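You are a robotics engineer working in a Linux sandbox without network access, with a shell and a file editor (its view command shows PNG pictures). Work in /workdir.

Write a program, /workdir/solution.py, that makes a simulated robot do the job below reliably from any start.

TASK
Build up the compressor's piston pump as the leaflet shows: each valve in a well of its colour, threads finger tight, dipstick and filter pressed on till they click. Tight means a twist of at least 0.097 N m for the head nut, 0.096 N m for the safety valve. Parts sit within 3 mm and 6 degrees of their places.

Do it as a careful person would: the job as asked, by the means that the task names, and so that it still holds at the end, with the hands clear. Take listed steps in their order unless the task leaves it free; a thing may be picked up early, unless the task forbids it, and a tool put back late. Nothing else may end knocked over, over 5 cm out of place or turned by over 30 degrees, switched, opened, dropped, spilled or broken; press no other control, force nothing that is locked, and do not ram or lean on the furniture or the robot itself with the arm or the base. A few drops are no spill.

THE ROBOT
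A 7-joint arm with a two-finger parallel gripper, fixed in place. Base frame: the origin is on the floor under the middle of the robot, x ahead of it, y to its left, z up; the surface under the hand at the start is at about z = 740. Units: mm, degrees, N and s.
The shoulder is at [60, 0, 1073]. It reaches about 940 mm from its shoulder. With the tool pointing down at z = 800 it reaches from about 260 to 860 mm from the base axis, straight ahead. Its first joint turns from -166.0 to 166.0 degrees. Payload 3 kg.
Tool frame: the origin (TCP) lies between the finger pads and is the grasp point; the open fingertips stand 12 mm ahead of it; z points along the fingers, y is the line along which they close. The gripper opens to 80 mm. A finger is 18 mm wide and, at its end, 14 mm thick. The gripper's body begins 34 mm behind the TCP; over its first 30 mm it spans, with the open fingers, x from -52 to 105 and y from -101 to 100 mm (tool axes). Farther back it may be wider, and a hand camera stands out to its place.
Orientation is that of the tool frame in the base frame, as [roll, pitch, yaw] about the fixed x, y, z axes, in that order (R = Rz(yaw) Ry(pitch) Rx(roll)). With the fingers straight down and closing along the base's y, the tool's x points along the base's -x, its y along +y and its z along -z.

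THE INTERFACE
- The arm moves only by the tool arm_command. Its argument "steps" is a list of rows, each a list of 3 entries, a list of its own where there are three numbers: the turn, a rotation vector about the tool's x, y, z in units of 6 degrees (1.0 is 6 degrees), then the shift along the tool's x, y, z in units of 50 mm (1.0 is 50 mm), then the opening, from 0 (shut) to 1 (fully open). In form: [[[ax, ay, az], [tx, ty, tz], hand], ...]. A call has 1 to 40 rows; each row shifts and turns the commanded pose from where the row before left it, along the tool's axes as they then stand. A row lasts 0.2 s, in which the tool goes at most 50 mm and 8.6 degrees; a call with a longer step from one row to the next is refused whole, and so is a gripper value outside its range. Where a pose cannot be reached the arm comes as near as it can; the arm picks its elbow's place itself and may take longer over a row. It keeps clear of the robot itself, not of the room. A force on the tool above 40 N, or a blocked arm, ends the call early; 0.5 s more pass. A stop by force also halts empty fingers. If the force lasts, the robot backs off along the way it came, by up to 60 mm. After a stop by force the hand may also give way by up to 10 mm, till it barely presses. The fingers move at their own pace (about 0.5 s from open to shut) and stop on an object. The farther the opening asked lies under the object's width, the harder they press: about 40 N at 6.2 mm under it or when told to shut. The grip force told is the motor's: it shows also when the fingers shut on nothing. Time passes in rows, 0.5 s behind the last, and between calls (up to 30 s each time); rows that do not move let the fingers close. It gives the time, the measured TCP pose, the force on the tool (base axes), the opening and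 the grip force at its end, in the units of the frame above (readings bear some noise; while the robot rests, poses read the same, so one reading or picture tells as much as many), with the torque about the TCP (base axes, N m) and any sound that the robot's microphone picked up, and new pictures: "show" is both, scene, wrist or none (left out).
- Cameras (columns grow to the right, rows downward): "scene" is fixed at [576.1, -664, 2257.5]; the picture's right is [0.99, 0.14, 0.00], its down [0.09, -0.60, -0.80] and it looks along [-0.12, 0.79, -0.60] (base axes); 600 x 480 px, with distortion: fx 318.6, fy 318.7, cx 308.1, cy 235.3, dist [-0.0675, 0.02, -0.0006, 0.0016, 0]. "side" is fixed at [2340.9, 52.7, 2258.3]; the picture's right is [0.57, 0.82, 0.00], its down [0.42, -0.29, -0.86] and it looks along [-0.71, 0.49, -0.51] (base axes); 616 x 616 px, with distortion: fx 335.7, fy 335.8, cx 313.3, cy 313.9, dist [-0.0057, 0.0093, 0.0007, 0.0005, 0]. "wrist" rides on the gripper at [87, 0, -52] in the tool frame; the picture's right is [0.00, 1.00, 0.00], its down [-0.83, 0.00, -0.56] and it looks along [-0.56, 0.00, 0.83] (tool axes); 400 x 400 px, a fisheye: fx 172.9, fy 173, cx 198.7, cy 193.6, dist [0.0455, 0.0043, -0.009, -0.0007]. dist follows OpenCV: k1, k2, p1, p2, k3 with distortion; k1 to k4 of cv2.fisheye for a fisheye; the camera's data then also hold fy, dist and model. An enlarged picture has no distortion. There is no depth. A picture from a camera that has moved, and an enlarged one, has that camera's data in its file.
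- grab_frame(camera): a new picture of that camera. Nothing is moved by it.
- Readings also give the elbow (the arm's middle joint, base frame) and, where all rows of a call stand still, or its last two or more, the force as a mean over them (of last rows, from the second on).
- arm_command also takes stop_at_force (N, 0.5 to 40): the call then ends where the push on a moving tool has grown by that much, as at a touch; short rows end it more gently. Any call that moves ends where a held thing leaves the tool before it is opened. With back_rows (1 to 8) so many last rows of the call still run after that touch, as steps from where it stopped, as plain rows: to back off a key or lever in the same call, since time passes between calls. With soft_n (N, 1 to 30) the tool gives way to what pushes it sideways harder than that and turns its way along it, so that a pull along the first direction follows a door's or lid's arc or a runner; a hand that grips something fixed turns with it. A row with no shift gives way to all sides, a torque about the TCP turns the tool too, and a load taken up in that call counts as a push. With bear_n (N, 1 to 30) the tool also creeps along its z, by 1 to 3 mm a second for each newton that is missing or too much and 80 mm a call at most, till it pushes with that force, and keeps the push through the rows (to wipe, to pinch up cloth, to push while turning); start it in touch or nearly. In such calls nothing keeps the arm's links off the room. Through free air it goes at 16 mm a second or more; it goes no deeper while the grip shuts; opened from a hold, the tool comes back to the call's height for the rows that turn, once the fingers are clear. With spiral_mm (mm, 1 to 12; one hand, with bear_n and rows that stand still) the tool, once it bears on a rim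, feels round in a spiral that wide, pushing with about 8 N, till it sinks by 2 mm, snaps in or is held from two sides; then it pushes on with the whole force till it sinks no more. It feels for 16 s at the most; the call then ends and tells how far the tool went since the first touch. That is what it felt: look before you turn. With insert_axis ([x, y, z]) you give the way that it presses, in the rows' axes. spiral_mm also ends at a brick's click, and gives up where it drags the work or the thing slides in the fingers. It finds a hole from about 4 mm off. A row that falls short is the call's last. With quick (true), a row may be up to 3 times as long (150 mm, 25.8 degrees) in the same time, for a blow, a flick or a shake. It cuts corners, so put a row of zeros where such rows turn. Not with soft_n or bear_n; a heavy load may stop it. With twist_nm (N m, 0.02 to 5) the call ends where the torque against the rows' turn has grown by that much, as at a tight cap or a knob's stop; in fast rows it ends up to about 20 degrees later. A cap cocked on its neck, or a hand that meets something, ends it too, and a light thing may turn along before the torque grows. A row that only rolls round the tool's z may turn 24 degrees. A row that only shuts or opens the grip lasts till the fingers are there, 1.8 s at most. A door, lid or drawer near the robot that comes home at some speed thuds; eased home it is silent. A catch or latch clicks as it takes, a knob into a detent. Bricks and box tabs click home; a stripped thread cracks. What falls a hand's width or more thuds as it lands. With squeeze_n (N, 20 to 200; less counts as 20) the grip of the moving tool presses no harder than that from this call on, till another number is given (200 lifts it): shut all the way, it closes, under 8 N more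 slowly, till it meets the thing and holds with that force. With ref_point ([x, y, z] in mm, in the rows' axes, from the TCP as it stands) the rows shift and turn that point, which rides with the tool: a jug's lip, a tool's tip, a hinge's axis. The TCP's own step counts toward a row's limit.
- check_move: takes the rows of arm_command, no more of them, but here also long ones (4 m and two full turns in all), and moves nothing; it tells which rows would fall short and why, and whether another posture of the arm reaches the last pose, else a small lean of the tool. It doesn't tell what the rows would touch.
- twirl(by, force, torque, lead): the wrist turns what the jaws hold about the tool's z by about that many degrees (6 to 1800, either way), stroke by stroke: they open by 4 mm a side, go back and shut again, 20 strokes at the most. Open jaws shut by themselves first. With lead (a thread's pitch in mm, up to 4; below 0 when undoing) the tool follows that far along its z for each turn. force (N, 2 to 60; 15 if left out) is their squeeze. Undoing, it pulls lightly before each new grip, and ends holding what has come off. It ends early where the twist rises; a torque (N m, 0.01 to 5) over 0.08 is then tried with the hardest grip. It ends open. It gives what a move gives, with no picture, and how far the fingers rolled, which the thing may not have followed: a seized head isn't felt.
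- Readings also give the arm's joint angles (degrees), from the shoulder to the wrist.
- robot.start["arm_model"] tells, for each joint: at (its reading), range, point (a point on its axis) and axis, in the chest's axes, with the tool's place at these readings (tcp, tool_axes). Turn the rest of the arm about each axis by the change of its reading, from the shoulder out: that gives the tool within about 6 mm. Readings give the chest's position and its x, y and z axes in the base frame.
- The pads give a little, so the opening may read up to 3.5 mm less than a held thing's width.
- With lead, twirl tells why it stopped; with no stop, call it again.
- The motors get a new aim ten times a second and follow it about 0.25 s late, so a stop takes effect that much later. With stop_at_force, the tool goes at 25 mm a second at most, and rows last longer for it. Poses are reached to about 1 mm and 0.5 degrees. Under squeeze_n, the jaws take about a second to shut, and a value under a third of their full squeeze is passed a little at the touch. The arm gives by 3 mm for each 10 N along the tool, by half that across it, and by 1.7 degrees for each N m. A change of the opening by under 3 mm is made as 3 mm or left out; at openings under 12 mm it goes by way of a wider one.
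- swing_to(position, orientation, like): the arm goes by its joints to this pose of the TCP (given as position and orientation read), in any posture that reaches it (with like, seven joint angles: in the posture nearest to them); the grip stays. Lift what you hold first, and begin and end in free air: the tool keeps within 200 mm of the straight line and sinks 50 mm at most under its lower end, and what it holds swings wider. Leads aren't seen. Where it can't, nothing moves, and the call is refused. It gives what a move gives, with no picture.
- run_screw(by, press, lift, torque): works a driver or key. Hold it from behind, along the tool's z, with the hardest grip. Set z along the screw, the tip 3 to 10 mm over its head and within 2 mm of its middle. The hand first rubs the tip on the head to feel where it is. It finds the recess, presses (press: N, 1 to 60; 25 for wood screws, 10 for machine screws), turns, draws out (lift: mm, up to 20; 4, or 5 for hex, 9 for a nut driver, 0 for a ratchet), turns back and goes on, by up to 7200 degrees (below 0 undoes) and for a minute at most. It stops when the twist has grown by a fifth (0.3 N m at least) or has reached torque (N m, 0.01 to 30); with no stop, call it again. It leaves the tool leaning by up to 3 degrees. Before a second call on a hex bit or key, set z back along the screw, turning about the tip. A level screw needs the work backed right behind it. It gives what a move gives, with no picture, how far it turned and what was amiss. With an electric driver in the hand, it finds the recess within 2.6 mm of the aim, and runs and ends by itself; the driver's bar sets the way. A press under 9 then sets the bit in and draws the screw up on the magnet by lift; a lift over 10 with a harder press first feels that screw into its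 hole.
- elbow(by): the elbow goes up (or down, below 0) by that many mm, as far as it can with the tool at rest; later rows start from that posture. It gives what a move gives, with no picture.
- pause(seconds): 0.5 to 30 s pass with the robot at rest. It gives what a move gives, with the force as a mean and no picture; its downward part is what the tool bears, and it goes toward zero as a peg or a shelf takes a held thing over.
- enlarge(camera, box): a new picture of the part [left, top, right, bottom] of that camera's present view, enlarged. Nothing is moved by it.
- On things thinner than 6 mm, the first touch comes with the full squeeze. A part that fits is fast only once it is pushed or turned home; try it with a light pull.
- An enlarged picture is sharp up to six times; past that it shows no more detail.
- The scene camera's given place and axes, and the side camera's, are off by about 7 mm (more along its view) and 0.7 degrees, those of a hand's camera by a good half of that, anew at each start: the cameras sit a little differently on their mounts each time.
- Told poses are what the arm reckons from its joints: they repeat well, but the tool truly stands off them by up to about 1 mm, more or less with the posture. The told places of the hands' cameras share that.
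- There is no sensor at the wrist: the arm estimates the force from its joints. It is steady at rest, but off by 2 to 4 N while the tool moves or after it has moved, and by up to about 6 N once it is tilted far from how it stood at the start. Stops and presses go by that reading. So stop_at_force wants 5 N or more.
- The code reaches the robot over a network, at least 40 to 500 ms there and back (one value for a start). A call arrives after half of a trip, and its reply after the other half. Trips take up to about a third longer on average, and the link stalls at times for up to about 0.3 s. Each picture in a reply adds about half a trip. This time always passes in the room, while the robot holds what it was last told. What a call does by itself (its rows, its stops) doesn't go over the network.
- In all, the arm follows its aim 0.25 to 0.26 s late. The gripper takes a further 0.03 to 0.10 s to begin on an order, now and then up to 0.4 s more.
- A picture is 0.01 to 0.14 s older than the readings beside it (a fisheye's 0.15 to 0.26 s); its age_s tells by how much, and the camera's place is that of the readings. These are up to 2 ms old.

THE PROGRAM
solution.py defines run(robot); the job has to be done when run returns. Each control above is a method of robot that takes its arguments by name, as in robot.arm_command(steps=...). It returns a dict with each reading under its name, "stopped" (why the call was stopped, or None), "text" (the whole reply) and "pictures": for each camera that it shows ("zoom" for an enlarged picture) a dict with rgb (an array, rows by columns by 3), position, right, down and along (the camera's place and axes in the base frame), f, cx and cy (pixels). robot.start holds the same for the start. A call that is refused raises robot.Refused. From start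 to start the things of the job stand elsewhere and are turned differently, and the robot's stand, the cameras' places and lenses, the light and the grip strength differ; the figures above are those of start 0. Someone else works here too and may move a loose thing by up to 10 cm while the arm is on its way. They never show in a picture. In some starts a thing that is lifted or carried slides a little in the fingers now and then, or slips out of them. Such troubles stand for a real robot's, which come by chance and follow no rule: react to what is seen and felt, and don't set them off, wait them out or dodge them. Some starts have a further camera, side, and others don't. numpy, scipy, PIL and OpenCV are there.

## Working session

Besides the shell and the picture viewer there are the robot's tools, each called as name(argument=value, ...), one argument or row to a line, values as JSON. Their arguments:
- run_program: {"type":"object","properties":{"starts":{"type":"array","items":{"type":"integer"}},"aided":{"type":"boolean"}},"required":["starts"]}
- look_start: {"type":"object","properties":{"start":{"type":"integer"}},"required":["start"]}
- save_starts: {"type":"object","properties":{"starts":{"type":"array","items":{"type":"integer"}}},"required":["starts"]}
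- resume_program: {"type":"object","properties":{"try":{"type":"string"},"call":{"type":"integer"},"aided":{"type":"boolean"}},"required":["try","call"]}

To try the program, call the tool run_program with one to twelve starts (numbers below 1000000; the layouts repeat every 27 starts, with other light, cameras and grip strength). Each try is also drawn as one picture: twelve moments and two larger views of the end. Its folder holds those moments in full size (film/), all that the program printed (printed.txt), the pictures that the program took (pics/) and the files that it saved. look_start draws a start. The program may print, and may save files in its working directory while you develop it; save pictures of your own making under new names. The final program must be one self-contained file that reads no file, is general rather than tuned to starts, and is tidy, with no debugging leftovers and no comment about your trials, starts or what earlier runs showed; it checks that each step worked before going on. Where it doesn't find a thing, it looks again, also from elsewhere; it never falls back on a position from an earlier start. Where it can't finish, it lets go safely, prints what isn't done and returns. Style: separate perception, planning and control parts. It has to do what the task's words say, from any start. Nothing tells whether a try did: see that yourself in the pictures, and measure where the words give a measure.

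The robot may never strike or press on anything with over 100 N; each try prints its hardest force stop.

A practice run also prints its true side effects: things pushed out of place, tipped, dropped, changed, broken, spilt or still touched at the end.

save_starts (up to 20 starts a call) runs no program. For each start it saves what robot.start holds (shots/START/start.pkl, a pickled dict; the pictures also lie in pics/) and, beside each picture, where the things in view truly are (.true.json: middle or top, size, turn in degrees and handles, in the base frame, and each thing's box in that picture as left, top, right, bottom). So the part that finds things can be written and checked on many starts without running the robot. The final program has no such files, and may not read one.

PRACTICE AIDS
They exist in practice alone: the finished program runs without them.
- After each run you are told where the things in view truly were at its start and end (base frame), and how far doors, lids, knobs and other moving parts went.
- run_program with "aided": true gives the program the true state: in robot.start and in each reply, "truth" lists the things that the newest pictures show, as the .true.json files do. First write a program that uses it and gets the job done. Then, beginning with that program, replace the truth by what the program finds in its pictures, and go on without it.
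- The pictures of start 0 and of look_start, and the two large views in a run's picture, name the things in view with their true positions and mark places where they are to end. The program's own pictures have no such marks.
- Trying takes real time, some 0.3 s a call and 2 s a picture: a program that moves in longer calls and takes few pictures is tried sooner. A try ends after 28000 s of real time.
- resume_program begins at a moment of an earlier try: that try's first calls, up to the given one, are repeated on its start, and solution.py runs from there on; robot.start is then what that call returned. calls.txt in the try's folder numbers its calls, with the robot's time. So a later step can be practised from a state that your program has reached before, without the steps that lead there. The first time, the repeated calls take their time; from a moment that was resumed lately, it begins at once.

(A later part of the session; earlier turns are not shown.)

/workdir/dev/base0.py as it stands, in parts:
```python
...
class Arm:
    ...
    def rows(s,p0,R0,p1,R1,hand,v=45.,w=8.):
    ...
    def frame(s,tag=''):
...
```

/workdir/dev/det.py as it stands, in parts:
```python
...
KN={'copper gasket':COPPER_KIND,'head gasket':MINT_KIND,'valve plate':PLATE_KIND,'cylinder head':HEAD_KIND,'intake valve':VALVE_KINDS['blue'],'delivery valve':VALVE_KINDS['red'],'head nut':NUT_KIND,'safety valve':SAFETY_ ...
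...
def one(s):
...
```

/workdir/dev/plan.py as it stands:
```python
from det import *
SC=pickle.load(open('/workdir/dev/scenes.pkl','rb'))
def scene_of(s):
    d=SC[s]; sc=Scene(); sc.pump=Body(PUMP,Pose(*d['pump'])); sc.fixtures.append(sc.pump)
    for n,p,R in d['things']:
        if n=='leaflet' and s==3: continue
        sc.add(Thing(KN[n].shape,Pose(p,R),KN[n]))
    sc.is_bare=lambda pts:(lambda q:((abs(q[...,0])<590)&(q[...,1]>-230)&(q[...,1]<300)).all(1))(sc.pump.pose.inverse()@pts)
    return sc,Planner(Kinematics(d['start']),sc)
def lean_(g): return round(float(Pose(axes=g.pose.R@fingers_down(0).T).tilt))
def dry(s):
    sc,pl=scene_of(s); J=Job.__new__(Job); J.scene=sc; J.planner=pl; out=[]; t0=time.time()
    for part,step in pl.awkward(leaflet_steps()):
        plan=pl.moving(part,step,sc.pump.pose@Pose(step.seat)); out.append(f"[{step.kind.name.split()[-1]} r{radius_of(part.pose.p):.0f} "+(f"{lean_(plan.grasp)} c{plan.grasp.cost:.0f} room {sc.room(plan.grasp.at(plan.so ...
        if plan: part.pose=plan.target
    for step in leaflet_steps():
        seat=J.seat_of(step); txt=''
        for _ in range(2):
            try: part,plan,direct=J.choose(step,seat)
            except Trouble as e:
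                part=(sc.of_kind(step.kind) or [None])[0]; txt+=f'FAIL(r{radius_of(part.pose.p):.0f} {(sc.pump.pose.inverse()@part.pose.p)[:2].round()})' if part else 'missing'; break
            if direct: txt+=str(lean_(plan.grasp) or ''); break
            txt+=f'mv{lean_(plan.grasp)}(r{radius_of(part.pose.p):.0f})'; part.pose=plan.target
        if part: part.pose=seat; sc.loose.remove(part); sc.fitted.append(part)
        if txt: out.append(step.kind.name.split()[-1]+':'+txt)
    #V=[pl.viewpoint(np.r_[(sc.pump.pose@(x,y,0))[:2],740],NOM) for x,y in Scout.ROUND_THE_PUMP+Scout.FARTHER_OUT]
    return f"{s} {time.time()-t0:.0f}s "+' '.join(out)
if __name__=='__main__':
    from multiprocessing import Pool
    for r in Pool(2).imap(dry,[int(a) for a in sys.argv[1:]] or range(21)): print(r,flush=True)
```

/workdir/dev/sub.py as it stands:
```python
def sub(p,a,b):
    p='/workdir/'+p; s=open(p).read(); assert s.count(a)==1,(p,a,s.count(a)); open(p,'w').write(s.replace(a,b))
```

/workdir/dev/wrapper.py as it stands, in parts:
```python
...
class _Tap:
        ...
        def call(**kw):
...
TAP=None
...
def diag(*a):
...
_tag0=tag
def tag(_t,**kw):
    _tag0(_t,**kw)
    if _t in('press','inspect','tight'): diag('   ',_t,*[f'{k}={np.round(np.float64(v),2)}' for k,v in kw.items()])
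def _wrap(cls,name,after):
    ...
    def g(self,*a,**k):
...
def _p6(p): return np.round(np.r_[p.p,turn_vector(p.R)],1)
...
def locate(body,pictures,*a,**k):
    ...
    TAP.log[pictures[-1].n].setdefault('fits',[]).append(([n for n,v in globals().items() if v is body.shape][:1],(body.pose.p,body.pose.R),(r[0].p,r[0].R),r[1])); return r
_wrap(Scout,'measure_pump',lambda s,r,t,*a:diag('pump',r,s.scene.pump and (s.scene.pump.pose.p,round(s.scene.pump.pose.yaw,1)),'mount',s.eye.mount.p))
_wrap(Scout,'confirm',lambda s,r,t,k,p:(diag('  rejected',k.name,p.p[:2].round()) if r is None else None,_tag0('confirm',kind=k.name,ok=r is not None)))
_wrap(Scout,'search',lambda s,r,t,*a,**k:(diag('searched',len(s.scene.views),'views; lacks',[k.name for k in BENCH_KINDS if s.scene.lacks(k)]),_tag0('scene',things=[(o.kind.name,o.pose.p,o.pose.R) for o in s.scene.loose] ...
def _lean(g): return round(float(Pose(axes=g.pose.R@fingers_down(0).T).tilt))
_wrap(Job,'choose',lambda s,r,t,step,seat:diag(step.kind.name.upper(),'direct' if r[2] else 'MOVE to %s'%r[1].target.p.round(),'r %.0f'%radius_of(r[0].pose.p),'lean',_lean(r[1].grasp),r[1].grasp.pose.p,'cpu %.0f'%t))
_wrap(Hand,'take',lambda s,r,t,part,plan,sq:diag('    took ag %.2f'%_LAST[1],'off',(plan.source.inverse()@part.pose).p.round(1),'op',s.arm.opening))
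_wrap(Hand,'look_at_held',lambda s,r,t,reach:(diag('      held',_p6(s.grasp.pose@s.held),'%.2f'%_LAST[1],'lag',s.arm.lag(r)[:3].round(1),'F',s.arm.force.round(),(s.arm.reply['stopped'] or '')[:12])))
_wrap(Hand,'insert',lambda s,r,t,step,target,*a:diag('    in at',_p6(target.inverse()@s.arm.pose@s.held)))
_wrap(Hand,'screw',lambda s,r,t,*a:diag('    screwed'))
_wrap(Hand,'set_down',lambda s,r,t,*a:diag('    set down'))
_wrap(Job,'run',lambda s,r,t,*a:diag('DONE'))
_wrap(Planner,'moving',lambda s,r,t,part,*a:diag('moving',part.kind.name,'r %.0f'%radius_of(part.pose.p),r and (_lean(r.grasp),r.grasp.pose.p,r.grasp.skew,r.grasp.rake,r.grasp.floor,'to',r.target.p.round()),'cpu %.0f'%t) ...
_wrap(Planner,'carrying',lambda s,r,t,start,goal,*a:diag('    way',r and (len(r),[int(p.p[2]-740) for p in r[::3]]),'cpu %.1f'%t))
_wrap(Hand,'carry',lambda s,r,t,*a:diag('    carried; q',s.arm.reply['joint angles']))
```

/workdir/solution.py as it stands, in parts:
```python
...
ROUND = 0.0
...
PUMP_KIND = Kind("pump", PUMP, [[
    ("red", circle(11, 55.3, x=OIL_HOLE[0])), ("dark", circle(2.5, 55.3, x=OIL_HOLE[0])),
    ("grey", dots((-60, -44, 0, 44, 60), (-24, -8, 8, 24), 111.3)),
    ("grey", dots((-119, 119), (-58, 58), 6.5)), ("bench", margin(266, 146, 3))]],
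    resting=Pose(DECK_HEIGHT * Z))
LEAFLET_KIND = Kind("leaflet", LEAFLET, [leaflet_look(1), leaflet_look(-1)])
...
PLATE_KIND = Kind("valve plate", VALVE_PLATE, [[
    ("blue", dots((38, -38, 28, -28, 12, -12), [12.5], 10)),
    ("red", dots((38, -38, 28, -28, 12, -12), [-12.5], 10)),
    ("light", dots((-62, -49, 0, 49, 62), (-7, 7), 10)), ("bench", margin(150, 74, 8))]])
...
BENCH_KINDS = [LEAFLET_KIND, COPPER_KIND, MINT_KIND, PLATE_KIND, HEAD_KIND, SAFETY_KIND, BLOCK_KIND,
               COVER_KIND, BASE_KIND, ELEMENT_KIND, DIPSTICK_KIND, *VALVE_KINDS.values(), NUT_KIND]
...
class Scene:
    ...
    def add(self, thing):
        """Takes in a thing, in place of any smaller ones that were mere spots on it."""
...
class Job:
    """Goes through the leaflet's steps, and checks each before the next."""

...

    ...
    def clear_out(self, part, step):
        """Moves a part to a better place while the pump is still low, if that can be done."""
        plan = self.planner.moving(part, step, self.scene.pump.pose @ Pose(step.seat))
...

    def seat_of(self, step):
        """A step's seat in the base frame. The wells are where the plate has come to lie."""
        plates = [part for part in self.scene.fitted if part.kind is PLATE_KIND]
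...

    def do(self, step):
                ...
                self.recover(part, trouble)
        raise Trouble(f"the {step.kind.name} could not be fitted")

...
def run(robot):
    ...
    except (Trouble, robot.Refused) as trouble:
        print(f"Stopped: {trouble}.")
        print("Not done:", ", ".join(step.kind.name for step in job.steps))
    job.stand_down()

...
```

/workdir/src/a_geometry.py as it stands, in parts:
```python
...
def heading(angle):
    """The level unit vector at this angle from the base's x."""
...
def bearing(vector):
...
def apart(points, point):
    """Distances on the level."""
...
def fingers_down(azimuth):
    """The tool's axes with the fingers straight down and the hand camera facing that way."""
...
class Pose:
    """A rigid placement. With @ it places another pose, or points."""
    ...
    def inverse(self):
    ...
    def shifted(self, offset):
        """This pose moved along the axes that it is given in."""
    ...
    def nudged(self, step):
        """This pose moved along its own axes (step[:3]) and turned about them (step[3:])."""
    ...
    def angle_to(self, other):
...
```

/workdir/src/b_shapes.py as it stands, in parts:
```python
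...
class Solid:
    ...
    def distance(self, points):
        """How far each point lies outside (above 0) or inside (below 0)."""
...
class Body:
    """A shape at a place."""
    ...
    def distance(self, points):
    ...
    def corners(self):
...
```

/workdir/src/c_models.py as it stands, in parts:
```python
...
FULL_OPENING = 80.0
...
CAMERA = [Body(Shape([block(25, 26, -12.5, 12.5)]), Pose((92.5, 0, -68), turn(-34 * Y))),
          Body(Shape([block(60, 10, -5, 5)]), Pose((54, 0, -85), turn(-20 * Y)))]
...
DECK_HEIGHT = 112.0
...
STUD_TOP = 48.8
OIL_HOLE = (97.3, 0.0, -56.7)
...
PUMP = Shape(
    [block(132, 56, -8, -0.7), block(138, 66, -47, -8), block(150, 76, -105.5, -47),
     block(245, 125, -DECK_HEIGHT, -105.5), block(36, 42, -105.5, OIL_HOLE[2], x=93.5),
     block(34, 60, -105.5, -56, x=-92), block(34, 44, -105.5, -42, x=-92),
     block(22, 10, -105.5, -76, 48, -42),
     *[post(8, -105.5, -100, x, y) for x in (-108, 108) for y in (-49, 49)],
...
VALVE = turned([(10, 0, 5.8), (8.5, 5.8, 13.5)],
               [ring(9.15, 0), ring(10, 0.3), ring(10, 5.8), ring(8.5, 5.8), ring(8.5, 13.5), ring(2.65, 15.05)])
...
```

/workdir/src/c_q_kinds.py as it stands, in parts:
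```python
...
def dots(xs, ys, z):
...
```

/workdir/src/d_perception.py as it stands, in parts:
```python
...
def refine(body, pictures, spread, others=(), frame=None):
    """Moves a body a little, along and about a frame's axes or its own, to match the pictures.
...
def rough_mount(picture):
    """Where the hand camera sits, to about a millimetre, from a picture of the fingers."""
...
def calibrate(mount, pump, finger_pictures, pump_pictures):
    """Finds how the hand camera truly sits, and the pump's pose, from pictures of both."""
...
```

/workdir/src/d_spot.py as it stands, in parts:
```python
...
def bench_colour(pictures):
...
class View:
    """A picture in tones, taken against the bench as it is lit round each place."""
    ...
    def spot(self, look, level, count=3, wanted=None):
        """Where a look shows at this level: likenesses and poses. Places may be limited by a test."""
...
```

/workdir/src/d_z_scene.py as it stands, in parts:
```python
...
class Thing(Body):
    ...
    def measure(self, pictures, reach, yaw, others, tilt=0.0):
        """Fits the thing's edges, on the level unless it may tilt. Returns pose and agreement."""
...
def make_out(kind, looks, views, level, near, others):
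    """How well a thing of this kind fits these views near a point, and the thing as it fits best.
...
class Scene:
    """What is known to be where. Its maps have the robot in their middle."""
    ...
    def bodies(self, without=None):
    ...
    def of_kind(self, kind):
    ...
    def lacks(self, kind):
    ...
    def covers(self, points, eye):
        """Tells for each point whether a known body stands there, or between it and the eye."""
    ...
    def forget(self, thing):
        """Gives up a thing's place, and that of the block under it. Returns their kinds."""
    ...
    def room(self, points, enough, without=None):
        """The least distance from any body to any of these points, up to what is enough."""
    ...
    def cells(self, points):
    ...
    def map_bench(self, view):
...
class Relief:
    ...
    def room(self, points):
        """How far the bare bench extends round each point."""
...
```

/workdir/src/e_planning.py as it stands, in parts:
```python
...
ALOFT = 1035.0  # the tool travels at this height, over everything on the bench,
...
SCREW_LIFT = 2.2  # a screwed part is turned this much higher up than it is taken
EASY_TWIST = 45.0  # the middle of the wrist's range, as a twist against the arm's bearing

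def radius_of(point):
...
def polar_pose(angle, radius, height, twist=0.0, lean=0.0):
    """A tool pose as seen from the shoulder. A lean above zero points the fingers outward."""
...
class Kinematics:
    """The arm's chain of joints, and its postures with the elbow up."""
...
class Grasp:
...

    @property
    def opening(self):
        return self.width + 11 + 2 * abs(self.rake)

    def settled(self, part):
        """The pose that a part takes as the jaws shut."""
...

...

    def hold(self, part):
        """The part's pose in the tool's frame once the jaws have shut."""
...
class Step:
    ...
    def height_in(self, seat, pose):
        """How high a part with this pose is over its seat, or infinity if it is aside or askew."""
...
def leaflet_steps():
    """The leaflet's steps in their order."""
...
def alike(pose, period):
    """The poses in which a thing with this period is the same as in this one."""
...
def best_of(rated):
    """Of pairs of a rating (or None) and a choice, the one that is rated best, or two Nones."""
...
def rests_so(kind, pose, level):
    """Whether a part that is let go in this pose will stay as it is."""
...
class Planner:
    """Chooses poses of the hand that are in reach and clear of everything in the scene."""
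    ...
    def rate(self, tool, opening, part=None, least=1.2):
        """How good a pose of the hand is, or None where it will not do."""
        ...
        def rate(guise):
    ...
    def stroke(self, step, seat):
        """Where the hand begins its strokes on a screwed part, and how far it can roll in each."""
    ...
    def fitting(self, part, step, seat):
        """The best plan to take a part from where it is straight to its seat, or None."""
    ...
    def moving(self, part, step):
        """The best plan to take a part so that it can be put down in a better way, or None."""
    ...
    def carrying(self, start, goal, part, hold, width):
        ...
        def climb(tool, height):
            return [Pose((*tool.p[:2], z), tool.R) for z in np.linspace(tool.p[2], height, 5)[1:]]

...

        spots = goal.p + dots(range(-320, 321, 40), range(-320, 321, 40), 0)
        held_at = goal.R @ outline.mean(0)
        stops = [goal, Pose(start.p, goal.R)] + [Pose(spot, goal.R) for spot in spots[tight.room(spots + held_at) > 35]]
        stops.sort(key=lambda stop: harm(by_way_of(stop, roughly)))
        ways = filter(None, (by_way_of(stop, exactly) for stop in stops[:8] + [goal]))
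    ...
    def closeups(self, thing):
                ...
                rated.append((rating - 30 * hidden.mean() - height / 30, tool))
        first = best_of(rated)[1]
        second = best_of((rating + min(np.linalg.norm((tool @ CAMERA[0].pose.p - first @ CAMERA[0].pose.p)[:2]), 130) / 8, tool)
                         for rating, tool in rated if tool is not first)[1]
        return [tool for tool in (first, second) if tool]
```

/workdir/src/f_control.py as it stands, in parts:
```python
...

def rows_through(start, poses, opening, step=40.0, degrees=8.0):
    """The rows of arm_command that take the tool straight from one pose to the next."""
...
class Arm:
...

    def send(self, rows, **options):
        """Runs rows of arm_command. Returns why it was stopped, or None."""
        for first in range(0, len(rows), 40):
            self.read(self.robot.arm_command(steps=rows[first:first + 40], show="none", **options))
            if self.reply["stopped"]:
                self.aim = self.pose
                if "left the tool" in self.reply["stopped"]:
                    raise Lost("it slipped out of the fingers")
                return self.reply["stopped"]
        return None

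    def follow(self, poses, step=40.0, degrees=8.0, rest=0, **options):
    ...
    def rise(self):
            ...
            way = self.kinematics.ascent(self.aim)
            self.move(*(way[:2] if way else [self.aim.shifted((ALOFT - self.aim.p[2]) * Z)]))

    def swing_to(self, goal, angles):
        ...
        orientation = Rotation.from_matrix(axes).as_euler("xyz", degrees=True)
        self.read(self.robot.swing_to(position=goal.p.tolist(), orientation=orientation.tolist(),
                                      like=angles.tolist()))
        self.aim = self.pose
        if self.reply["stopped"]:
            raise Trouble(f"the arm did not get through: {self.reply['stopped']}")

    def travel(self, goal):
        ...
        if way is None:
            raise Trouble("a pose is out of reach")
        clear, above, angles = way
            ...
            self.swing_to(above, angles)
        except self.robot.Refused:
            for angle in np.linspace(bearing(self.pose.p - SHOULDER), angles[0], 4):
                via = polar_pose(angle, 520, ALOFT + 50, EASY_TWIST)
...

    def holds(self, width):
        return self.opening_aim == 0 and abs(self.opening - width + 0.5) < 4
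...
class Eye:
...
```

```bash
cd /workdir/dev; python - <<'E'
from sub import sub
sub('src/e_planning.py','''            return [Pose((*tool.p[:2], z), tool.R) for z in np.linspace(tool.p[2], height, 5)[1:]]''',
'''            heights = np.linspace(tool.p[2], height, 2 + int(abs(height - tool.p[2]) / 20))
            return [Pose((*tool.p[:2], z), tool.R) for z in heights[1:-1]]''')
sub('src/e_planning.py','''        spots = goal.p + dots(range(-320, 321, 40), range(-320, 321, 40), 0)
        held_at = goal.R @ outline.mean(0)
        stops = [goal, Pose(start.p, goal.R)] + [Pose(spot, goal.R) for spot in spots[tight.room(spots + held_at) > 35]]
''','''        spots = goal.p + dots(range(-315, 316, 45), range(-315, 316, 45), 0)
        spots = spots[tight.room(spots + goal.R @ outline.mean(0)) > 35]
        stops = [Pose(spot, goal.R) for spot in (goal.p, start.p, *spots)]
''')
sub('src/e_planning.py','''        first = best_of(rated)[1]
        second = best_of((rating + min(np.linalg.norm((tool @ CAMERA[0].pose.p - first @ CAMERA[0].pose.p)[:2]), 130) / 8, tool)
                         for rating, tool in rated if tool is not first)[1]
''','''        first = best_of(rated)[1]
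        second = best_of((rating + min(tool.angle_to(first), 90) / 5, tool)
                         for rating, tool in rated if tool.angle_to(first) > 45)[1]
''')
# control
sub('src/f_control.py','''    def send(self, rows, **options):
        """Runs rows of arm_command. Returns why it was stopped, or None."""
        for first in range(0, len(rows), 40):
            self.read(self.robot.arm_command(steps=rows[first:first + 40], show="none", **options))
            if self.reply["stopped"]:
                self.aim = self.pose
                if "left the tool" in self.reply["stopped"]:
                    raise Lost("it slipped out of the fingers")
                return self.reply["stopped"]
        return None
''','''    def call(self, control, **arguments):
        """Runs a control that moves the arm. Returns why it was stopped, or None."""
        try:
            self.read(control(**arguments))
        except self.robot.Refused as refusal:
            self.aim = self.pose
            raise OutOfReach(f"a move was refused: {refusal}") from None
        stopped = self.reply["stopped"]
        if stopped:
            self.aim = self.pose
            if "left the tool" in stopped:
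                raise Lost("it slipped out of the fingers")
        return stopped

    def send(self, rows, **options):
        for first in range(0, len(rows), 40):
            if self.call(self.robot.arm_command, steps=rows[first:first + 40], show="none", **options):
                break
        return self.reply["stopped"]
''')
sub('src/f_control.py','''def rows_through(''','''class OutOfReach(Trouble):
    """The arm cannot get to a pose."""


def rows_through(''')
sub('src/f_control.py','''            self.move(*(way[:2] if way else [self.aim.shifted((ALOFT - self.aim.p[2]) * Z)]))
''','''            self.follow(way[:2] if way else [self.aim.shifted((ALOFT - self.aim.p[2]) * Z)], rest=2)
            self.aim = self.pose
        if self.pose.p[2] < ALOFT - 70:
            raise Trouble("the arm did not get up")
''')
sub('src/f_control.py','''        self.read(self.robot.swing_to(position=goal.p.tolist(), orientation=orientation.tolist(),
                                      like=angles.tolist()))
        self.aim = self.pose
        if self.reply["stopped"]:
            raise Trouble(f"the arm did not get through: {self.reply['stopped']}")
''','''        stopped = self.call(self.robot.swing_to, position=goal.p.tolist(),
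                            orientation=orientation.tolist(), like=angles.tolist())
        self.aim = self.pose
        if stopped:
            raise Trouble(f"the arm did not get through: {stopped}")
''')
sub('src/f_control.py','''            raise Trouble("a pose is out of reach")''','''            raise OutOfReach("a pose is out of reach")''')
sub('src/f_control.py','''        except self.robot.Refused:
            for angle''','''        except OutOfReach:
            for angle''')
E
cat > ../src/g_scout.py <<'E'


class Scout:
    """Takes the hand camera where it has to look, and keeps the scene up to date."""

    WIDE = (99, 90, 299, 290)
    FINGERS = (105, 170, 295, 340)
    ROUND_THE_PUMP = [(-390, -110), (-390, 130), (-130, 150), (-130, -140),
                      (130, -140), (130, 150), (390, 130), (390, -110)]
    FARTHER_OUT = [(600, 0), (260, 0), (0, 120), (0, -120), (-260, 0), (-600, 0)]
    SURE, POSSIBLE = 0.45, 0.25  # how well a thing has to fit its pictures

    def __init__(self, arm, eye, scene, planner):
        self.arm, self.eye, self.scene, self.planner = arm, eye, scene, planner
        self.doubts = []  # things that were made out but poorly, each with how well it fitted
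        self.misses = []  # things that were not there when the hand came for them

    def view(self, picture):
        return View(picture, self.scene.colour, self.scene.level)

    def go_to(self, tool):
        """Takes the open hand to a pose. Returns whether it got there."""
        self.arm.rise()
        if self.arm.opening_aim < FULL_OPENING:
            self.arm.set_opening(FULL_OPENING)
        try:
            self.arm.travel(tool)
        except OutOfReach:
            return False
        return True

    def overlook(self, target, twist=0.0):
        """A wide picture of the bench round a point, or None where the arm cannot get one."""
        tool = self.planner.viewpoint(np.r_[target[:2], self.scene.level], self.eye.mount, twist)
        return self.eye.zoom(self.WIDE) if tool and self.go_to(tool) else None

    def close_pictures(self, thing, margin):
        return [self.eye.look(thing.corners(), margin)
                for tool in self.planner.closeups(thing) if self.go_to(tool)]

    def find_pump(self):
        """Finds the pump, and with it the bench's height and how the camera sits on the hand."""
        middle = bearing(self.arm.pose.p - SHOULDER) / 2
        pictures = []
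        for angle in sorted(range(-60, 121, 30), key=lambda angle: abs(angle - middle)):
            target = polar_pose(angle, 550, 0).p
            for least in (0.4, 0.6):
                picture = self.overlook(target)
                if picture is None:
                    break
                if least < 0.5:
                    self.eye.mount = rough_mount(self.eye.zoom(self.FINGERS))[0]
                    picture.camera = picture.tool @ self.eye.mount
                pictures.append(picture)
                self.scene.colour = bench_colour(pictures)
                likeness, pose = best_of(self.view(picture).spot(PUMP_KIND.looks[0], self.scene.level))
                if pose is None or likeness < least:
                    break
                target = pose.p
            else:
                fits = [locate(Body(PUMP, guess), [picture], (12, 12, 3, 0, 0, 5), slack=2.5)
                        for guess in alike(pose, 180)]
                if any(self.measure_pump(pose) for pose, _ in sorted(fits, key=lambda fit: -fit[1])):
                    return
        raise Trouble("the pump was not found")

    def measure_pump(self, pose):
        """Looks at the pump from four sides. Returns whether it is there and faces that way."""
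        fingers = [self.eye.look(self.arm.pose @ (dots((-9, 9), (40 * side, 54 * side), 3) + z * Z), 4)
                   for side in (1, -1) for z in [np.array([[-9], [9], [9], [-9]])]]
        outline = pose @ np.vstack([dots((-70, 70), (-30, 30), 0), dots((-70, 70), (-30, 30), 50), OIL_HOLE])
        pictures = [self.eye.look(outline)
                    for azimuth in bearing(pose.p - SHOULDER) + np.array([-50, 20, 90, 160])
                    if self.go_to(Pose(pose.p + 175 * Z + 35 * heading(azimuth), fingers_down(azimuth)))]
        if len(pictures) < 2:
            return False
        pose = locate(Body(PUMP, pose), pictures, (4, 4, 5, 0, 0, 2))[0]
        mount, pose, agreement = calibrate(self.eye.mount, pose, fingers, pictures)
        reversed_agreement = refine(Body(PUMP, alike(pose, 180)[1]), pictures, (1, 1, 1, 0, 0, 1))[1]
        tag('pumpag', ag=agreement[:len(pictures)].mean(), rev=reversed_agreement)
        if agreement[:len(pictures)].mean() < max(0.5, reversed_agreement):
            return False
        self.eye.mount, self.scene.level = mount, pose.p[2] - DECK_HEIGHT
        self.scene.pump = Body(PUMP, pose)
        self.scene.fixtures.append(self.scene.pump)
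        return True

    def is_new(self, thing, eye):
        """Whether a thing is lacking, and neither a known one nor twice missed at this place."""
        misses = sum(miss.kind is thing.kind and np.linalg.norm(miss.middle - thing.middle) < 5
                     for miss in self.misses)
        return (self.scene.lacks(thing.kind) and misses < 3
                and not self.scene.covers(thing.middle[None] + 2.5 * Z, eye)[0])

    def looks_of(self, kind):
        return kind.looks if kind in self.scene.strayed or kind is LEAFLET_KIND else kind.looks[:1]

    def sightings(self, view, kinds, level):
        """What seems to show of these kinds at a level, the likeliest first."""
        scene, eye = self.scene, view.picture.camera.p

        def is_open(points):
            is_borne = level == scene.level or scene.pump.distance(points * (1, 1, 0) + scene.level * Z) < 1
            return is_borne & ~scene.covers(points + 3 * Z, eye)
        found = [(likeness, Thing(kind.shape, pose, kind)) for kind in kinds for look in self.looks_of(kind)
                 for likeness, pose in view.spot(look, level, kind.count + 2, is_open)
                 if likeness > (0.55 if kind in scene.strayed else 0.72)]
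        return sorted(found, key=lambda pair: -pair[0])

    def examine(self, target, twist, levels):
        """Looks at these levels round a point for the things whose places are not known."""
        scene, picture = self.scene, self.overlook(target, twist)
        if picture is None:
            return
        view, eye, strays, tried = self.view(picture), picture.camera.p, [], []
        scene.map_bench(view)
        for level in levels:
            kinds = [kind for kind in BENCH_KINDS
                     if scene.lacks(kind) and (level == scene.level or kind in scene.strayed)]
            for likeness, thing in self.sightings(view, kinds, level):
                kind, middle = thing.kind, thing.middle
                if not self.is_new(thing, eye) or any(
                        other.kind is kind and np.linalg.norm(other.middle - middle) < 10 for other in tried):
                    continue
                if kind is LEAFLET_KIND:
                    behind = scene.pump.pose.inverse() @ thing.pose
                    if likeness > 0.87 and behind.p[1] > 100 and abs(behind.yaw) < 20:
                        scene.add(thing)
                    continue
                tried.append(thing)
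                zoom = self.view(self.eye.look(thing.corners(), 14))
                fit, thing = make_out(kind, self.looks_of(kind), [zoom], level, middle, scene.bodies())
                tag('confirm', kind=kind.name, wide=likeness, fit=fit, at=middle, level=level)
                if kind in scene.strayed and fit > 0.6 * self.POSSIBLE:
                    strays.append((fit, thing, level))
                elif thing:
                    self.take_in(fit, thing)
        for _, thing, level in sorted(strays, key=lambda stray: -stray[0])[:3]:
            if self.is_new(thing, eye):
                views = [self.view(picture) for picture in self.close_pictures(thing, 30)]
                if views:
                    self.take_in(*make_out(thing.kind, thing.kind.looks, views, level, thing.middle, scene.bodies()))

    def take_in(self, fit, thing):
        if fit > self.SURE:
            self.scene.add(thing)
        elif fit > self.POSSIBLE:
            self.doubts.append((fit, thing))

    def search(self, kinds, near=None, levels=()):
        """Looks till nothing of these kinds lacks: near a point, at these levels on the pump, and all over.

        What is still lacking then is taken to be the likeliest of the things that were in doubt.
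        """
        scene, self.doubts = self.scene, []
        bench, pump = [scene.level], scene.pump.pose
        spots = [pump @ (x, y, 0) for x, y in self.ROUND_THE_PUMP]
        looks = []
        if near is not None:
            spots.sort(key=lambda spot: apart(spot, near))
            looks = [(near, twist, bench) for twist in (0, 135)]
            place = 0 if apart(near, pump.p) < 70 else 2
            looks[place:place] = [(pump.p, twist, levels) for twist in (0, 135)]
        looks += [(spot, 0, bench) for spot in spots + [pump @ (x, y, 0) for x, y in self.FARTHER_OUT]]
        looks += [(spot, 135, bench) for spot in spots]
        for look in looks:
            if any(map(scene.lacks, kinds)):
                self.examine(*look)
        for _, thing in sorted(self.doubts, key=lambda pair: -pair[0]):
            if self.is_new(thing, thing.middle + 3 * Z):
                scene.add(thing)

    def inspect(self, part, step, seat):
        """Measures where a part that was let go in its seat has come to sit, if it can be made out."""
        others, spin = self.scene.bodies(part), {360: 1, 60: 30, ROUND: 0}[step.kind.period]
        pose, agreement = locate(part, [self.eye.look(part.corners(), 10)], (1, 1, 4, 2, 2, spin), others)
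        tag('inspect', off=np.r_[(seat.inverse() @ pose).p, pose.tilt], agreement=agreement)
        if agreement > 0.5 and step.height_in(seat, pose) < SEATED and step.kind is not PLATE_KIND:
            return
        pictures = self.close_pictures(part, 16)
        fits = [locate(Body(part.shape, part.pose.shifted(height * Z)), pictures, (2, 2, 6, tilt, tilt, spin), others)
                for height, tilt in [(0, 2), *[(height, 15) for height in np.arange(3, step.entry + 3, 8)]]]
        pose, agreement = max(fits, key=lambda fit: fit[1])
        tag('inspect', off=np.r_[(seat.inverse() @ pose).p, pose.tilt], agreement=agreement)
        if agreement > 0.5:
            part.pose = pose
E
cat > ../src/h_hand.py <<'E'


class Hand:
    """Takes parts, and lays, presses or screws them into their seats."""

    TRIES = [(0, 0), (0, 0), (0.7, 0), (-0.7, 0), (0, 0.7), (0, -0.7)]
    PITCH = 1.25
    HARDEST_PUSH = 32.0
    FINGER_TIGHT = 45.0  # the squeeze with which threads are turned

    def __init__(self, arm, eye, scene, planner):
        self.arm, self.eye, self.scene, self.planner = arm, eye, scene, planner
        self.part = self.grasp = self.held = None

    def take(self, part, plan, squeeze):
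        """Looks at a part from close by, grips it and lifts it."""
        arm, grasp = self.arm, plan.grasp
        part.pose, self.grasp = plan.source, grasp
        arm.rise()
        arm.opening_aim = min(grasp.opening, FULL_OPENING)
        arm.travel(grasp.at(part).shifted(48 * Z))
        picture = self.eye.look(part.corners(), 12)
        pose, agreement = part.measure([picture], 4, 6, self.scene.bodies(part))
        if agreement < 0.42:
            raise Missing("it is not where it was")
        part.pose = pose
        tool = grasp.at(part)
        if self.planner.rate(tool, grasp.opening, part, least=0.3) is None:
            raise Trouble("it has to be taken another way")
        aim = offset(tool, 0.7 * arm.lag(picture.tool))
        arm.move(aim.shifted(28 * Z))
        is_thin = grasp.floor == 0  # the fingertips then feel their way to what it lies on
        if arm.follow([aim.shifted(3 * is_thin * Z)], step=4, rest=2, stop_at_force=10):
            if arm.pose.p[2] > tool.p[2] + 2.5:
                raise Missing("something is in the way of the fingers")
        elif is_thin:
            arm.follow([aim.shifted(-5 * Z)], step=0.5, rest=1, stop_at_force=5)
        arm.set_opening(0, squeeze)
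        self.part, self.held = part, grasp.hold(part)
        if not arm.holds(grasp.width):
            raise Missing("the fingers did not get it")
        arm.move(arm.aim.shifted(12 * Z), step=6)
        self.look_at_held(1.0)

    def carry(self, target):
        """Takes the held part, at a moderate pace, to somewhere over a pose."""
        goal = target @ self.held.inverse()
        way = self.planner.carrying(self.arm.aim, goal, self.part, self.held, self.grasp.width)
        if way is None:
            self.arm.travel(goal.shifted(45 * Z))
        else:
            self.arm.move(*way[1:], step=20, degrees=8.5)

    def look_at_held(self, reach):
        """Measures how the part sits between the fingers. Returns the tool's pose."""
        part, others = self.part, self.scene.bodies(self.part)
        if not self.arm.holds(self.grasp.width):
            raise Lost("it slipped out of the fingers")
        picture = self.eye.look(Body(part.shape, self.arm.pose @ self.held).corners(), 8)
        turns = (0, 30) if part.kind.period == 60 else (0,)
        for reach, spin in [(reach, 0), *itertools.product((2.5, 5), turns)]:
            guess = Body(part.shape, picture.tool @ self.held @ Pose.level((0, 0, 0), spin))
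            spread = np.array([min(3 * reach, 10), 0.5, min(5 * reach, 14), 1, 5 * reach, 1])
            pose, agreement = locate(guess, [picture], spread, others, picture.tool)
            if agreement > 0.5:
                self.held = picture.tool.inverse() @ pose
                return picture.tool
        raise Trouble("it cannot be made out between the fingers")

    def line_up(self, target, entry):
        """Brings the held part just over its entry. Returns the aim that takes it to the target."""
        lags = []
        for height, reach in ((10, 1.0), (4, 0.4)):
            aim = offset(target @ self.held.inverse(), np.mean(lags or [np.zeros(6)], axis=0))
            self.arm.follow([aim.shifted((entry + height) * Z)], step=5, rest=2, stop_at_force=12)
            lags.append(self.arm.lag(self.look_at_held(reach)))
        return offset(target @ self.held.inverse(), np.mean(lags, axis=0))

    def height_over(self, target):
        return (self.arm.pose @ self.held).p[2] - target.p[2]

    def insert(self, step, target):
        """Lowers the held part into its seat, and tries again a little aside where it catches."""
        arm, entry, rest = self.arm, step.entry, step.rest
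        self.carry(target.shifted((entry + 10) * Z))
        for x, y in self.TRIES:
            aim = self.line_up(target.shifted((x, y, 0)), entry)
            if not self.planner.rate(target.shifted(rest * Z) @ self.held.inverse(), self.grasp.width, self.part, -1.5):
                raise Trouble("it has slid too far in the fingers")
            arm.sounds = ""
            if not arm.follow([aim.shifted(max(rest, entry - 4) * Z)], step=1, rest=1, stop_at_force=8):
                arm.follow([aim.shifted(rest * Z)], step=2.5 if entry > 20 else 1, rest=2,
                           stop_at_force=14 if step.finish == "press" else 8)
            self.look_at_held(0.6)
            if self.height_over(target) < rest + 2:
                return
            arm.move(arm.aim.shifted((entry + 30 - self.height_over(target)) * Z), step=8)
        raise Trouble("it does not go into its seat")

    def open(self, width, squeeze=200):
        self.part = None
        self.arm.set_opening(width, squeeze)

    def let_go(self, gap):
        self.open(self.grasp.width + 2 * gap)
        self.arm.move(self.arm.aim.shifted(55 * Z), step=12)

    def set_down(self, target):
        """Brings the held part to a pose on the bench, or just over it, and lets go."""
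        tool = target @ self.held.inverse()
        self.carry(target)
        self.arm.follow([tool.shifted(6 * Z)], step=5, rest=1, stop_at_force=10)
        self.arm.follow([tool], step=2, rest=2, stop_at_force=8)
        self.part.pose = target
        self.let_go(5.5)

    def press(self, target):
        """Pushes the held part down ever harder till it clicks."""
        arm, start = self.arm, self.arm.aim
        for depth in np.arange(1.5, 26, 1.5):
            if arm.has_heard_a_click or arm.force[2] > self.HARDEST_PUSH:
                break
            if arm.follow([start.shifted(-depth * Z)]):
                break
        arm.follow([Pose(np.r_[start.p[:2], arm.pose.p[2]], start.R)], step=5, rest=2)
        tag('press', clicked=arm.has_heard_a_click, depth=depth)
        if not arm.has_heard_a_click:
            self.look_at_held(1.0)
            if self.height_over(target) > 0.8:
                raise Trouble("it does not click home")

    def screw(self, step, target, height):
        """Turns a part down its thread from this height, stroke by stroke, and then tightens it."""
        arm, wide = self.arm, step.fitting[0].width + 2 * step.gap
        first, span = self.planner.stroke(step, target) or (None, 0)
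        if first is None:
            raise OutOfReach("there is no room to turn it")
        is_poised = self.part is not None and arm.aim.angle_to(first) < 6
        lag = arm.lag(arm.pose) * (1, 1, 0, 1, 1, 0) * is_poised

        def at(angle, turned):
            lift = max(0.0, height - SCREW_LIFT - self.PITCH * turned / 360)
            return offset(first.nudged([0, 0, -lift, 0, 0, angle]), lag)

        if is_poised:
            pivot = Pose(target.p)
            arm.follow([pivot @ Pose.level(-0.4 * k * Z, -20 * k) @ pivot.inverse() @ arm.aim
                        for k in (1, 2, 3)], degrees=ROLL, rest=1)
            self.open(wide, self.FINGER_TIGHT)
            arm.move(at(0, 0), degrees=ROLL)
        else:
            if self.part:
                self.let_go(step.gap)
            arm.rise()
            self.open(wide, self.FINGER_TIGHT)
            arm.travel(at(0, 0).shifted(25 * Z))
            arm.follow([at(0, 0)], step=4, rest=2, stop_at_force=10)
        for turned in range(span, int(360 * step.turns * height / step.rest) + 1, span):
            arm.stroke(at(span, turned), wide)
        twists = [0.0]
        while min(twists[-2:]) < step.twist and len(twists) < 20:
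            twists.append(self.tighten([at(angle, np.inf) for angle in range(0, 61, 15)], step))
            tag('tight', twist=twists[-1])
        arm.move(arm.aim.shifted(55 * Z), step=12)
        if min(twists[-2:]) < step.twist:
            raise Lost("it does not get tight")

    def tighten(self, poses, step):
        """Rolls the shut fingers through these poses. Returns the twist that the hexagon bore, in N m.

        A hexagon that stays behind forces the jaws apart, and its corners then have a known lever.
        """
        arm, width, widths, grips = self.arm, step.fitting[0].width, [], []
        arm.opening_aim = 0
        for pose in poses:
            arm.follow([pose], degrees=ROLL, rest=2)
            widths.append(arm.opening)
            grips.append(arm.reply["finger_force"])
        arm.set_opening(width + 2 * step.gap, self.FINGER_TIGHT)
        arm.move(poses[0], degrees=ROLL)
        lever = 0.7 * width / np.sqrt(3)
        return lever * min(grips[1:]) / 1000 if np.ptp(widths[1:]) > 0.06 * width else 0.0
E
cat > ../src/i_job.py <<'E'


# ======================================================================================
# The job
# ======================================================================================

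class Job:
    """Goes through the leaflet's steps, and checks each before the next."""

    ROUNDS = 24

    def __init__(self, robot):
        self.scene, self.arm = Scene(), Arm(robot)
        self.eye, self.planner = Eye(robot, self.arm), Planner(self.arm.kinematics, self.scene)
        self.scout = Scout(self.arm, self.eye, self.scene, self.planner)
        self.hand = Hand(self.arm, self.eye, self.scene, self.planner)
        self.steps = leaflet_steps()
        self.part = None  # the part that is being worked on
        self.missed = None  # the kinds that have to be searched for, and where to begin

    def run(self):
        self.scout.find_pump()
        self.scout.search(BENCH_KINDS)
        for part, step in self.planner.awkward(self.steps):
            self.persist(step, functools.partial(self.clear_out, part))
        while self.steps:
            self.persist(self.steps[0], self.fit)
            self.steps.pop(0)

    def persist(self, step, action):
        """Repeats an action for a step till it says that it is done, and mends what goes wrong."""
        for _ in range(self.ROUNDS):
            try:
                if self.hand.part:
                    self.put_down(step)
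                elif self.missed:
                    self.scout.search(*self.missed, self.levels(step))
                    self.missed = None
                elif action(step):
                    return
            except Trouble as trouble:
                print(f"The {step.kind.name}: {trouble}.")
                if isinstance(trouble, Missing):
                    self.scout.misses.append(self.part)
                if isinstance(trouble, Lost) and self.part in self.scene.loose:
                    self.lose()
        raise Unfinished(f"the {step.kind.name} could not be fitted")

    def lose(self):
        """Gives up the present part's place, and has it searched for where it was last."""
        arm, hand = self.arm, self.hand
        self.missed = (self.scene.forget(self.part), arm.pose.p if hand.part else self.part.middle)
        if arm.opening_aim == 0:
            hand.open(max(hand.grasp.width, arm.opening) + 6)

    def seat_of(self, step):
        """A step's seat in the base frame. The wells are where the plate has come to lie."""
        plates = [part for part in self.scene.fitted if part.kind is PLATE_KIND]
        seat = self.scene.pump.pose @ Pose(step.seat)
        if step.kind.shape is VALVE and plates:
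            seat.p[:2] = (plates[0].pose @ (*step.seat[:2], 4))[:2]
        return seat

    def levels(self, step):
        """The heights on the pump at which a step's part may come to lie."""
        tops = [part.pose.p[2] + 2 * part.shape.solids[0].half[2]
                for part in self.scene.fitted if part.kind.period == 360]
        deck = self.scene.pump.pose.p[2]
        levels = [self.seat_of(step).p[2] + step.kind.shape.low[2] + 3, max([deck, *tops]), deck + STUD_TOP]
        return [level for k, level in enumerate(levels) if all(abs(level - other) > 8 for other in levels[:k])]

    def clear_out(self, part, step):
        """Moves a part to a better place while the pump is still low, if that can be done."""
        plan = part is not self.part and part in self.scene.loose and self.planner.moving(part, step)
        if plan:
            self.part = part
            self.hand.take(part, plan, step.squeeze)
        return not plan

    def put_down(self, step):
        hand, part = self.hand, self.hand.part
        target = self.planner.placing(part, hand.held, hand.grasp.opening, step, self.seat_of(step))
        if target is None:
            raise Unfinished(f"there is no place to put the {part.kind.name} down")
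        hand.set_down(target)
        if rests_so(part.kind, target, self.scene.level):
            part.pose = target.shifted((self.scene.level - part.bottom) * Z)
        else:
            self.lose()

    def fit(self, step):
        """Takes a step's part a stage further. Returns whether it then sits as it should."""
        hand, seat = self.hand, self.seat_of(step)
        if not self.scene.of_kind(step.kind):
            self.scene.strayed.add(step.kind)
            self.scout.search([step.kind])
        parts = sorted(self.scene.of_kind(step.kind), key=lambda part: abs(radius_of(part.pose.p) - 550))
        if not parts:
            raise Unfinished(f"no {step.kind.name} was found")
        self.part = min(parts, key=lambda part: step.height_in(seat, part.pose))
        height = step.height_in(seat, self.part.pose)
        if step.finish == "screw" and height < step.rest - 1:
            self.screw(step, seat, height)
        elif step.finish != "lay" or height > SEATED:
            self.part, plan = self.choose(parts, step, seat)
            hand.take(self.part, plan, step.squeeze)
            if plan.target is None:
                return False
            self.seat(step, plan.target)
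        self.scout.inspect(self.part, step, seat)
        if step.height_in(seat, self.part.pose) > SEATED:
            raise Trouble("it does not sit in its place")
        self.scene.loose.remove(self.part)
        self.scene.fitted.append(self.part)
        return True

    def choose(self, parts, step, seat):
        """One of these parts and a plan for it, if possible one that takes it straight to its seat."""
        for planning in (functools.partial(self.planner.fitting, seat=seat), self.planner.moving):
            for part in parts:
                plan = planning(part, step)
                if plan:
                    return part, plan
        raise Missing("the hand cannot get at it")

    def seat(self, step, target):
        """Brings the held part into its seat, finishes it as its step says, and lets go."""
        self.hand.insert(step, target)
        self.part.pose = target
        if step.finish == "screw":
            self.screw(step, target, step.rest)
            return
        if step.finish == "press":
            self.hand.press(target)
        self.hand.let_go(step.gap)

    def screw(self, step, target, height):
        try:
            self.hand.screw(step, target, height)
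        except Trouble as trouble:
            raise Lost(str(trouble)) from None
        self.part.pose = target

    def stand_down(self):
        """Puts down what the hand may hold, and leaves it high over the bench."""
        for action in (lambda: self.hand.part and self.put_down(self.steps[0]), self.arm.rise):
            try:
                action()
            except (Trouble, Unfinished) as trouble:
                print(f"While standing down: {trouble}.")


def run(robot):
    job = Job(robot)
    try:
        job.run()
    except (Trouble, Unfinished) as trouble:
        print(f"Stopped: {trouble}.")
        print("Not done:", ", ".join(step.kind.name for step in job.steps))
    job.stand_down()
E
python - <<'E'
import sys; sys.path.insert(0,'/workdir/dev')
from sub import sub
sub('src/f_control.py','''class OutOfReach(Trouble):''','''class Missing(Lost):
    """The hand came for a part in vain."""


class Unfinished(Exception):
    """The job cannot be taken any further."""


class OutOfReach(Trouble):''')
sub('src/f_control.py','''    def holds(self, width):''','''    @property
    def has_heard_a_click(self):
        return "snap" in self.sounds or "click" in self.sounds

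    def holds(self, width):''')
sub('src/e_planning.py','''EASY_TWIST = 45.0''','''SEATED = 2.0  # a part that is no farther over its seat than this sits in it
EASY_TWIST = 45.0''')
s=open('/workdir/dev/wrapper.py').read()
s=s[:s.index("_wrap(Scout,'measure_pump'")].replace("('press','inspect','tight')","('press','inspect','tight','pumpag')")+'''_wrap(Scout,'measure_pump',lambda s,r,t,*a:diag('pump',r,s.scene.pump and (s.scene.pump.pose.p,round(s.scene.pump.pose.yaw,1)),'mount',s.eye.mount.p))
_tag1=tag
def tag(_t,**kw):
    _tag1(_t,**kw)
    if _t=='confirm': diag('  seen' if kw['fit']>Scout.SURE else '  doubt',kw['kind'],'%.2f %.2f'%(kw['wide'],kw['fit']),kw['at'].round())
_wrap(Scout,'take_in',lambda s,r,t,fit,thing:thing and thing.kind in s.scene.strayed and diag('  stray',thing.kind.name,'%.2f'%fit,thing.middle.round(1),'tilt %.0f'%thing.pose.tilt,_truth(thing)))
def _truth(thing):
    T=[t for t in getattr(TAP,'last_truth',None) or [] if t['name'].split()[-1]==thing.kind.name.split()[-1]]
    t=min(T,key=lambda t:np.linalg.norm(t['centre']-thing.middle),default=None); return t and ('true',t['centre'],t['tilt'])
_wrap(Scout,'search',lambda s,r,t,*a,**k:(diag('searched; lacks',[k.name for k in BENCH_KINDS if s.scene.lacks(k)],'cpu %.0f'%t),_tag0('scene',things=[(o.kind.name,o.pose.p,o.pose.R) for o in s.scene.loose],pump=(s.scene.pump.pose.p,s.scene.pump.pose.R),bench=np.packbits(s.scene.bench))))
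def _lean(g): return round(float(Pose(axes=g.pose.R@fingers_down(0).T).tilt))
def _g(g): return 'lean %d'%_lean(g),g.pose.p,'roll %d skew %d rake %d floor %.1f'%(g.roll,g.skew,g.rake,g.floor)
_wrap(Job,'choose',lambda s,r,t,parts,step,seat:diag(step.kind.name.upper(),'direct' if r[1].target else 'MOVE','r %.0f'%radius_of(r[0].pose.p),*_g(r[1].grasp),'cpu %.0f'%t))
_wrap(Hand,'take',lambda s,r,t,part,plan,sq:diag('    took ag %.2f'%_LAST[1],'off',(plan.source.inverse()@part.pose).p.round(1),'op',s.arm.opening))
_wrap(Hand,'look_at_held',lambda s,r,t,reach:(diag('      held',_p6(s.grasp.pose@s.held),'%.2f'%_LAST[1],'lag',s.arm.lag(r)[:3].round(1),'F',s.arm.force.round(),(s.arm.reply['stopped'] or '')[:12])))
_wrap(Hand,'insert',lambda s,r,t,step,target,*a:diag('    in at',_p6(target.inverse()@s.arm.pose@s.held)))
_wrap(Hand,'screw',lambda s,r,t,*a:diag('    screwed'))
_wrap(Hand,'set_down',lambda s,r,t,target:diag('    set down',target.p.round(),'tilt %.0f'%target.tilt))
_wrap(Job,'run',lambda s,r,t,*a:diag('DONE'))
_wrap(Job,'fit',lambda *a:None)
_wrap(Job,'lose',lambda s,r,t:diag('   lost at',s.missed[1].round(),'pump frame',(s.scene.pump.pose.inverse()@s.missed[1]).round()))
_wrap(Planner,'moving',lambda s,r,t,part,*a:diag('moving',part.kind.name,'r %.0f'%radius_of(part.pose.p),*(_g(r.grasp) if r else [None]),'cpu %.0f'%t))
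_wrap(Planner,'carrying',lambda s,r,t,start,goal,*a:diag('    way',r and (len(r),[int(p.p[2]-740) for p in r[::3]]),'cpu %.1f'%t))
_wrap(Hand,'carry',lambda s,r,t,*a:diag('    carried; q',s.arm.reply['joint angles']))
'''
open('/workdir/dev/wrapper.py','w').write(s)
open('/workdir/dev/plan.py','w').write('''from det import *
SC=pickle.load(open('/workdir/dev/scenes.pkl','rb'))
def scene_of(s):
    d=SC[s]; sc=Scene(); sc.pump=Body(PUMP,Pose(*d['pump'])); sc.fixtures.append(sc.pump)
    for n,p,R in d['things']:
        if n=='leaflet' and s==3: continue
        sc.add(Thing(KN[n].shape,Pose(p,R),KN[n]))
    cv2.fillConvexPoly(sc.bench,cv2.convexHull(np.int32(sc.cells(sc.pump.pose@dots((-600,600),(-270,400),0)))),1)
    return sc,Planner(Kinematics(d['start']),sc)
def lean_(g): return round(float(Pose(axes=g.pose.R@fingers_down(0).T).tilt))
def move(pl,part,plan,step,seat):
    part.pose=plan.source; hold=plan.grasp.hold(part); t=pl.placing(part,hold,plan.grasp.opening,step,seat)
    if t is None: return 'NOPLACE'
    w=pl.carrying(plan.grasp.at(part).shifted(12*Z),t@hold.inverse(),part,hold,plan.grasp.width)
    part.pose=t; part.pose=t.shifted((740-part.bottom)*Z); return f't{t.tilt:.0f}'+('' if w else 'NOWAY')
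def dry(s):
    sc,pl=scene_of(s); J=Job.__new__(Job); J.scene=sc; J.planner=pl; out=[]; t0=time.time(); tc=0
    for part,step in pl.awkward(leaflet_steps()):
        plan=pl.moving(part,step); out.append(f"[{step.kind.name.split()[-1]} r{radius_of(part.pose.p):.0f} "+(f"{lean_(plan.grasp)} c{plan.grasp.cost:.0f} {move(pl,part,plan,step,J.seat_of(step))}]" if plan else "no]"))
    for step in leaflet_steps():
        seat=J.seat_of(step); txt=''; part=None
        for _ in range(3):
            if not sc.of_kind(step.kind): txt+='missing'; break
            try: part,plan=J.choose(sc.of_kind(step.kind),step,seat)
            except Trouble as e:
                part=sc.of_kind(step.kind)[0]; txt+=f'FAIL(r{radius_of(part.pose.p):.0f} {(sc.pump.pose.inverse()@part.pose.p)[:2].round()})'; break
            if plan.target:
                txt+=str(lean_(plan.grasp) or ''); part.pose=plan.source; hold=plan.grasp.hold(part); t1=time.time()
                if not pl.carrying(plan.grasp.at(part).shifted(12*Z),plan.target.shifted((step.entry+10)*Z)@hold.inverse(),part,hold,plan.grasp.width): txt+='NOWAY'
                tc+=time.time()-t1; break
            txt+=f'mv{lean_(plan.grasp)}(r{radius_of(part.pose.p):.0f})'+move(pl,part,plan,step,seat)
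        if part: part.pose=seat; sc.loose.remove(part); sc.fitted.append(part)
        if txt: out.append(step.kind.name.split()[-1]+':'+txt)
    return f"{s} {time.time()-t0:.0f}s ({tc:.0f}) "+' '.join(out)
if __name__=='__main__':
    from multiprocessing import Pool
    for r in Pool(2).imap(dry,[int(a) for a in sys.argv[1:]] or range(21)): print(r,flush=True)
''')
E
cd /workdir/dev; time OMP_NUM_THREADS=1 python plan.py 0 1 2 3
```

```text
0 30s (13) [nut r669 6 c2 t0] dipstick:95
1 54s (14) [valve r831 18 c0 t0] [nut r671 6 c2 t0] [nut r480 12 c6 t0] dipstick:90
2 58s (38) [valve r801 0 c3 t0] dipstick:95 plate:12 head:12
3 37s (20) [valve r817 6 c1 t0] dipstick:85
real	1m34.113s
user	2m55.650s
sys	0m0.906s
```

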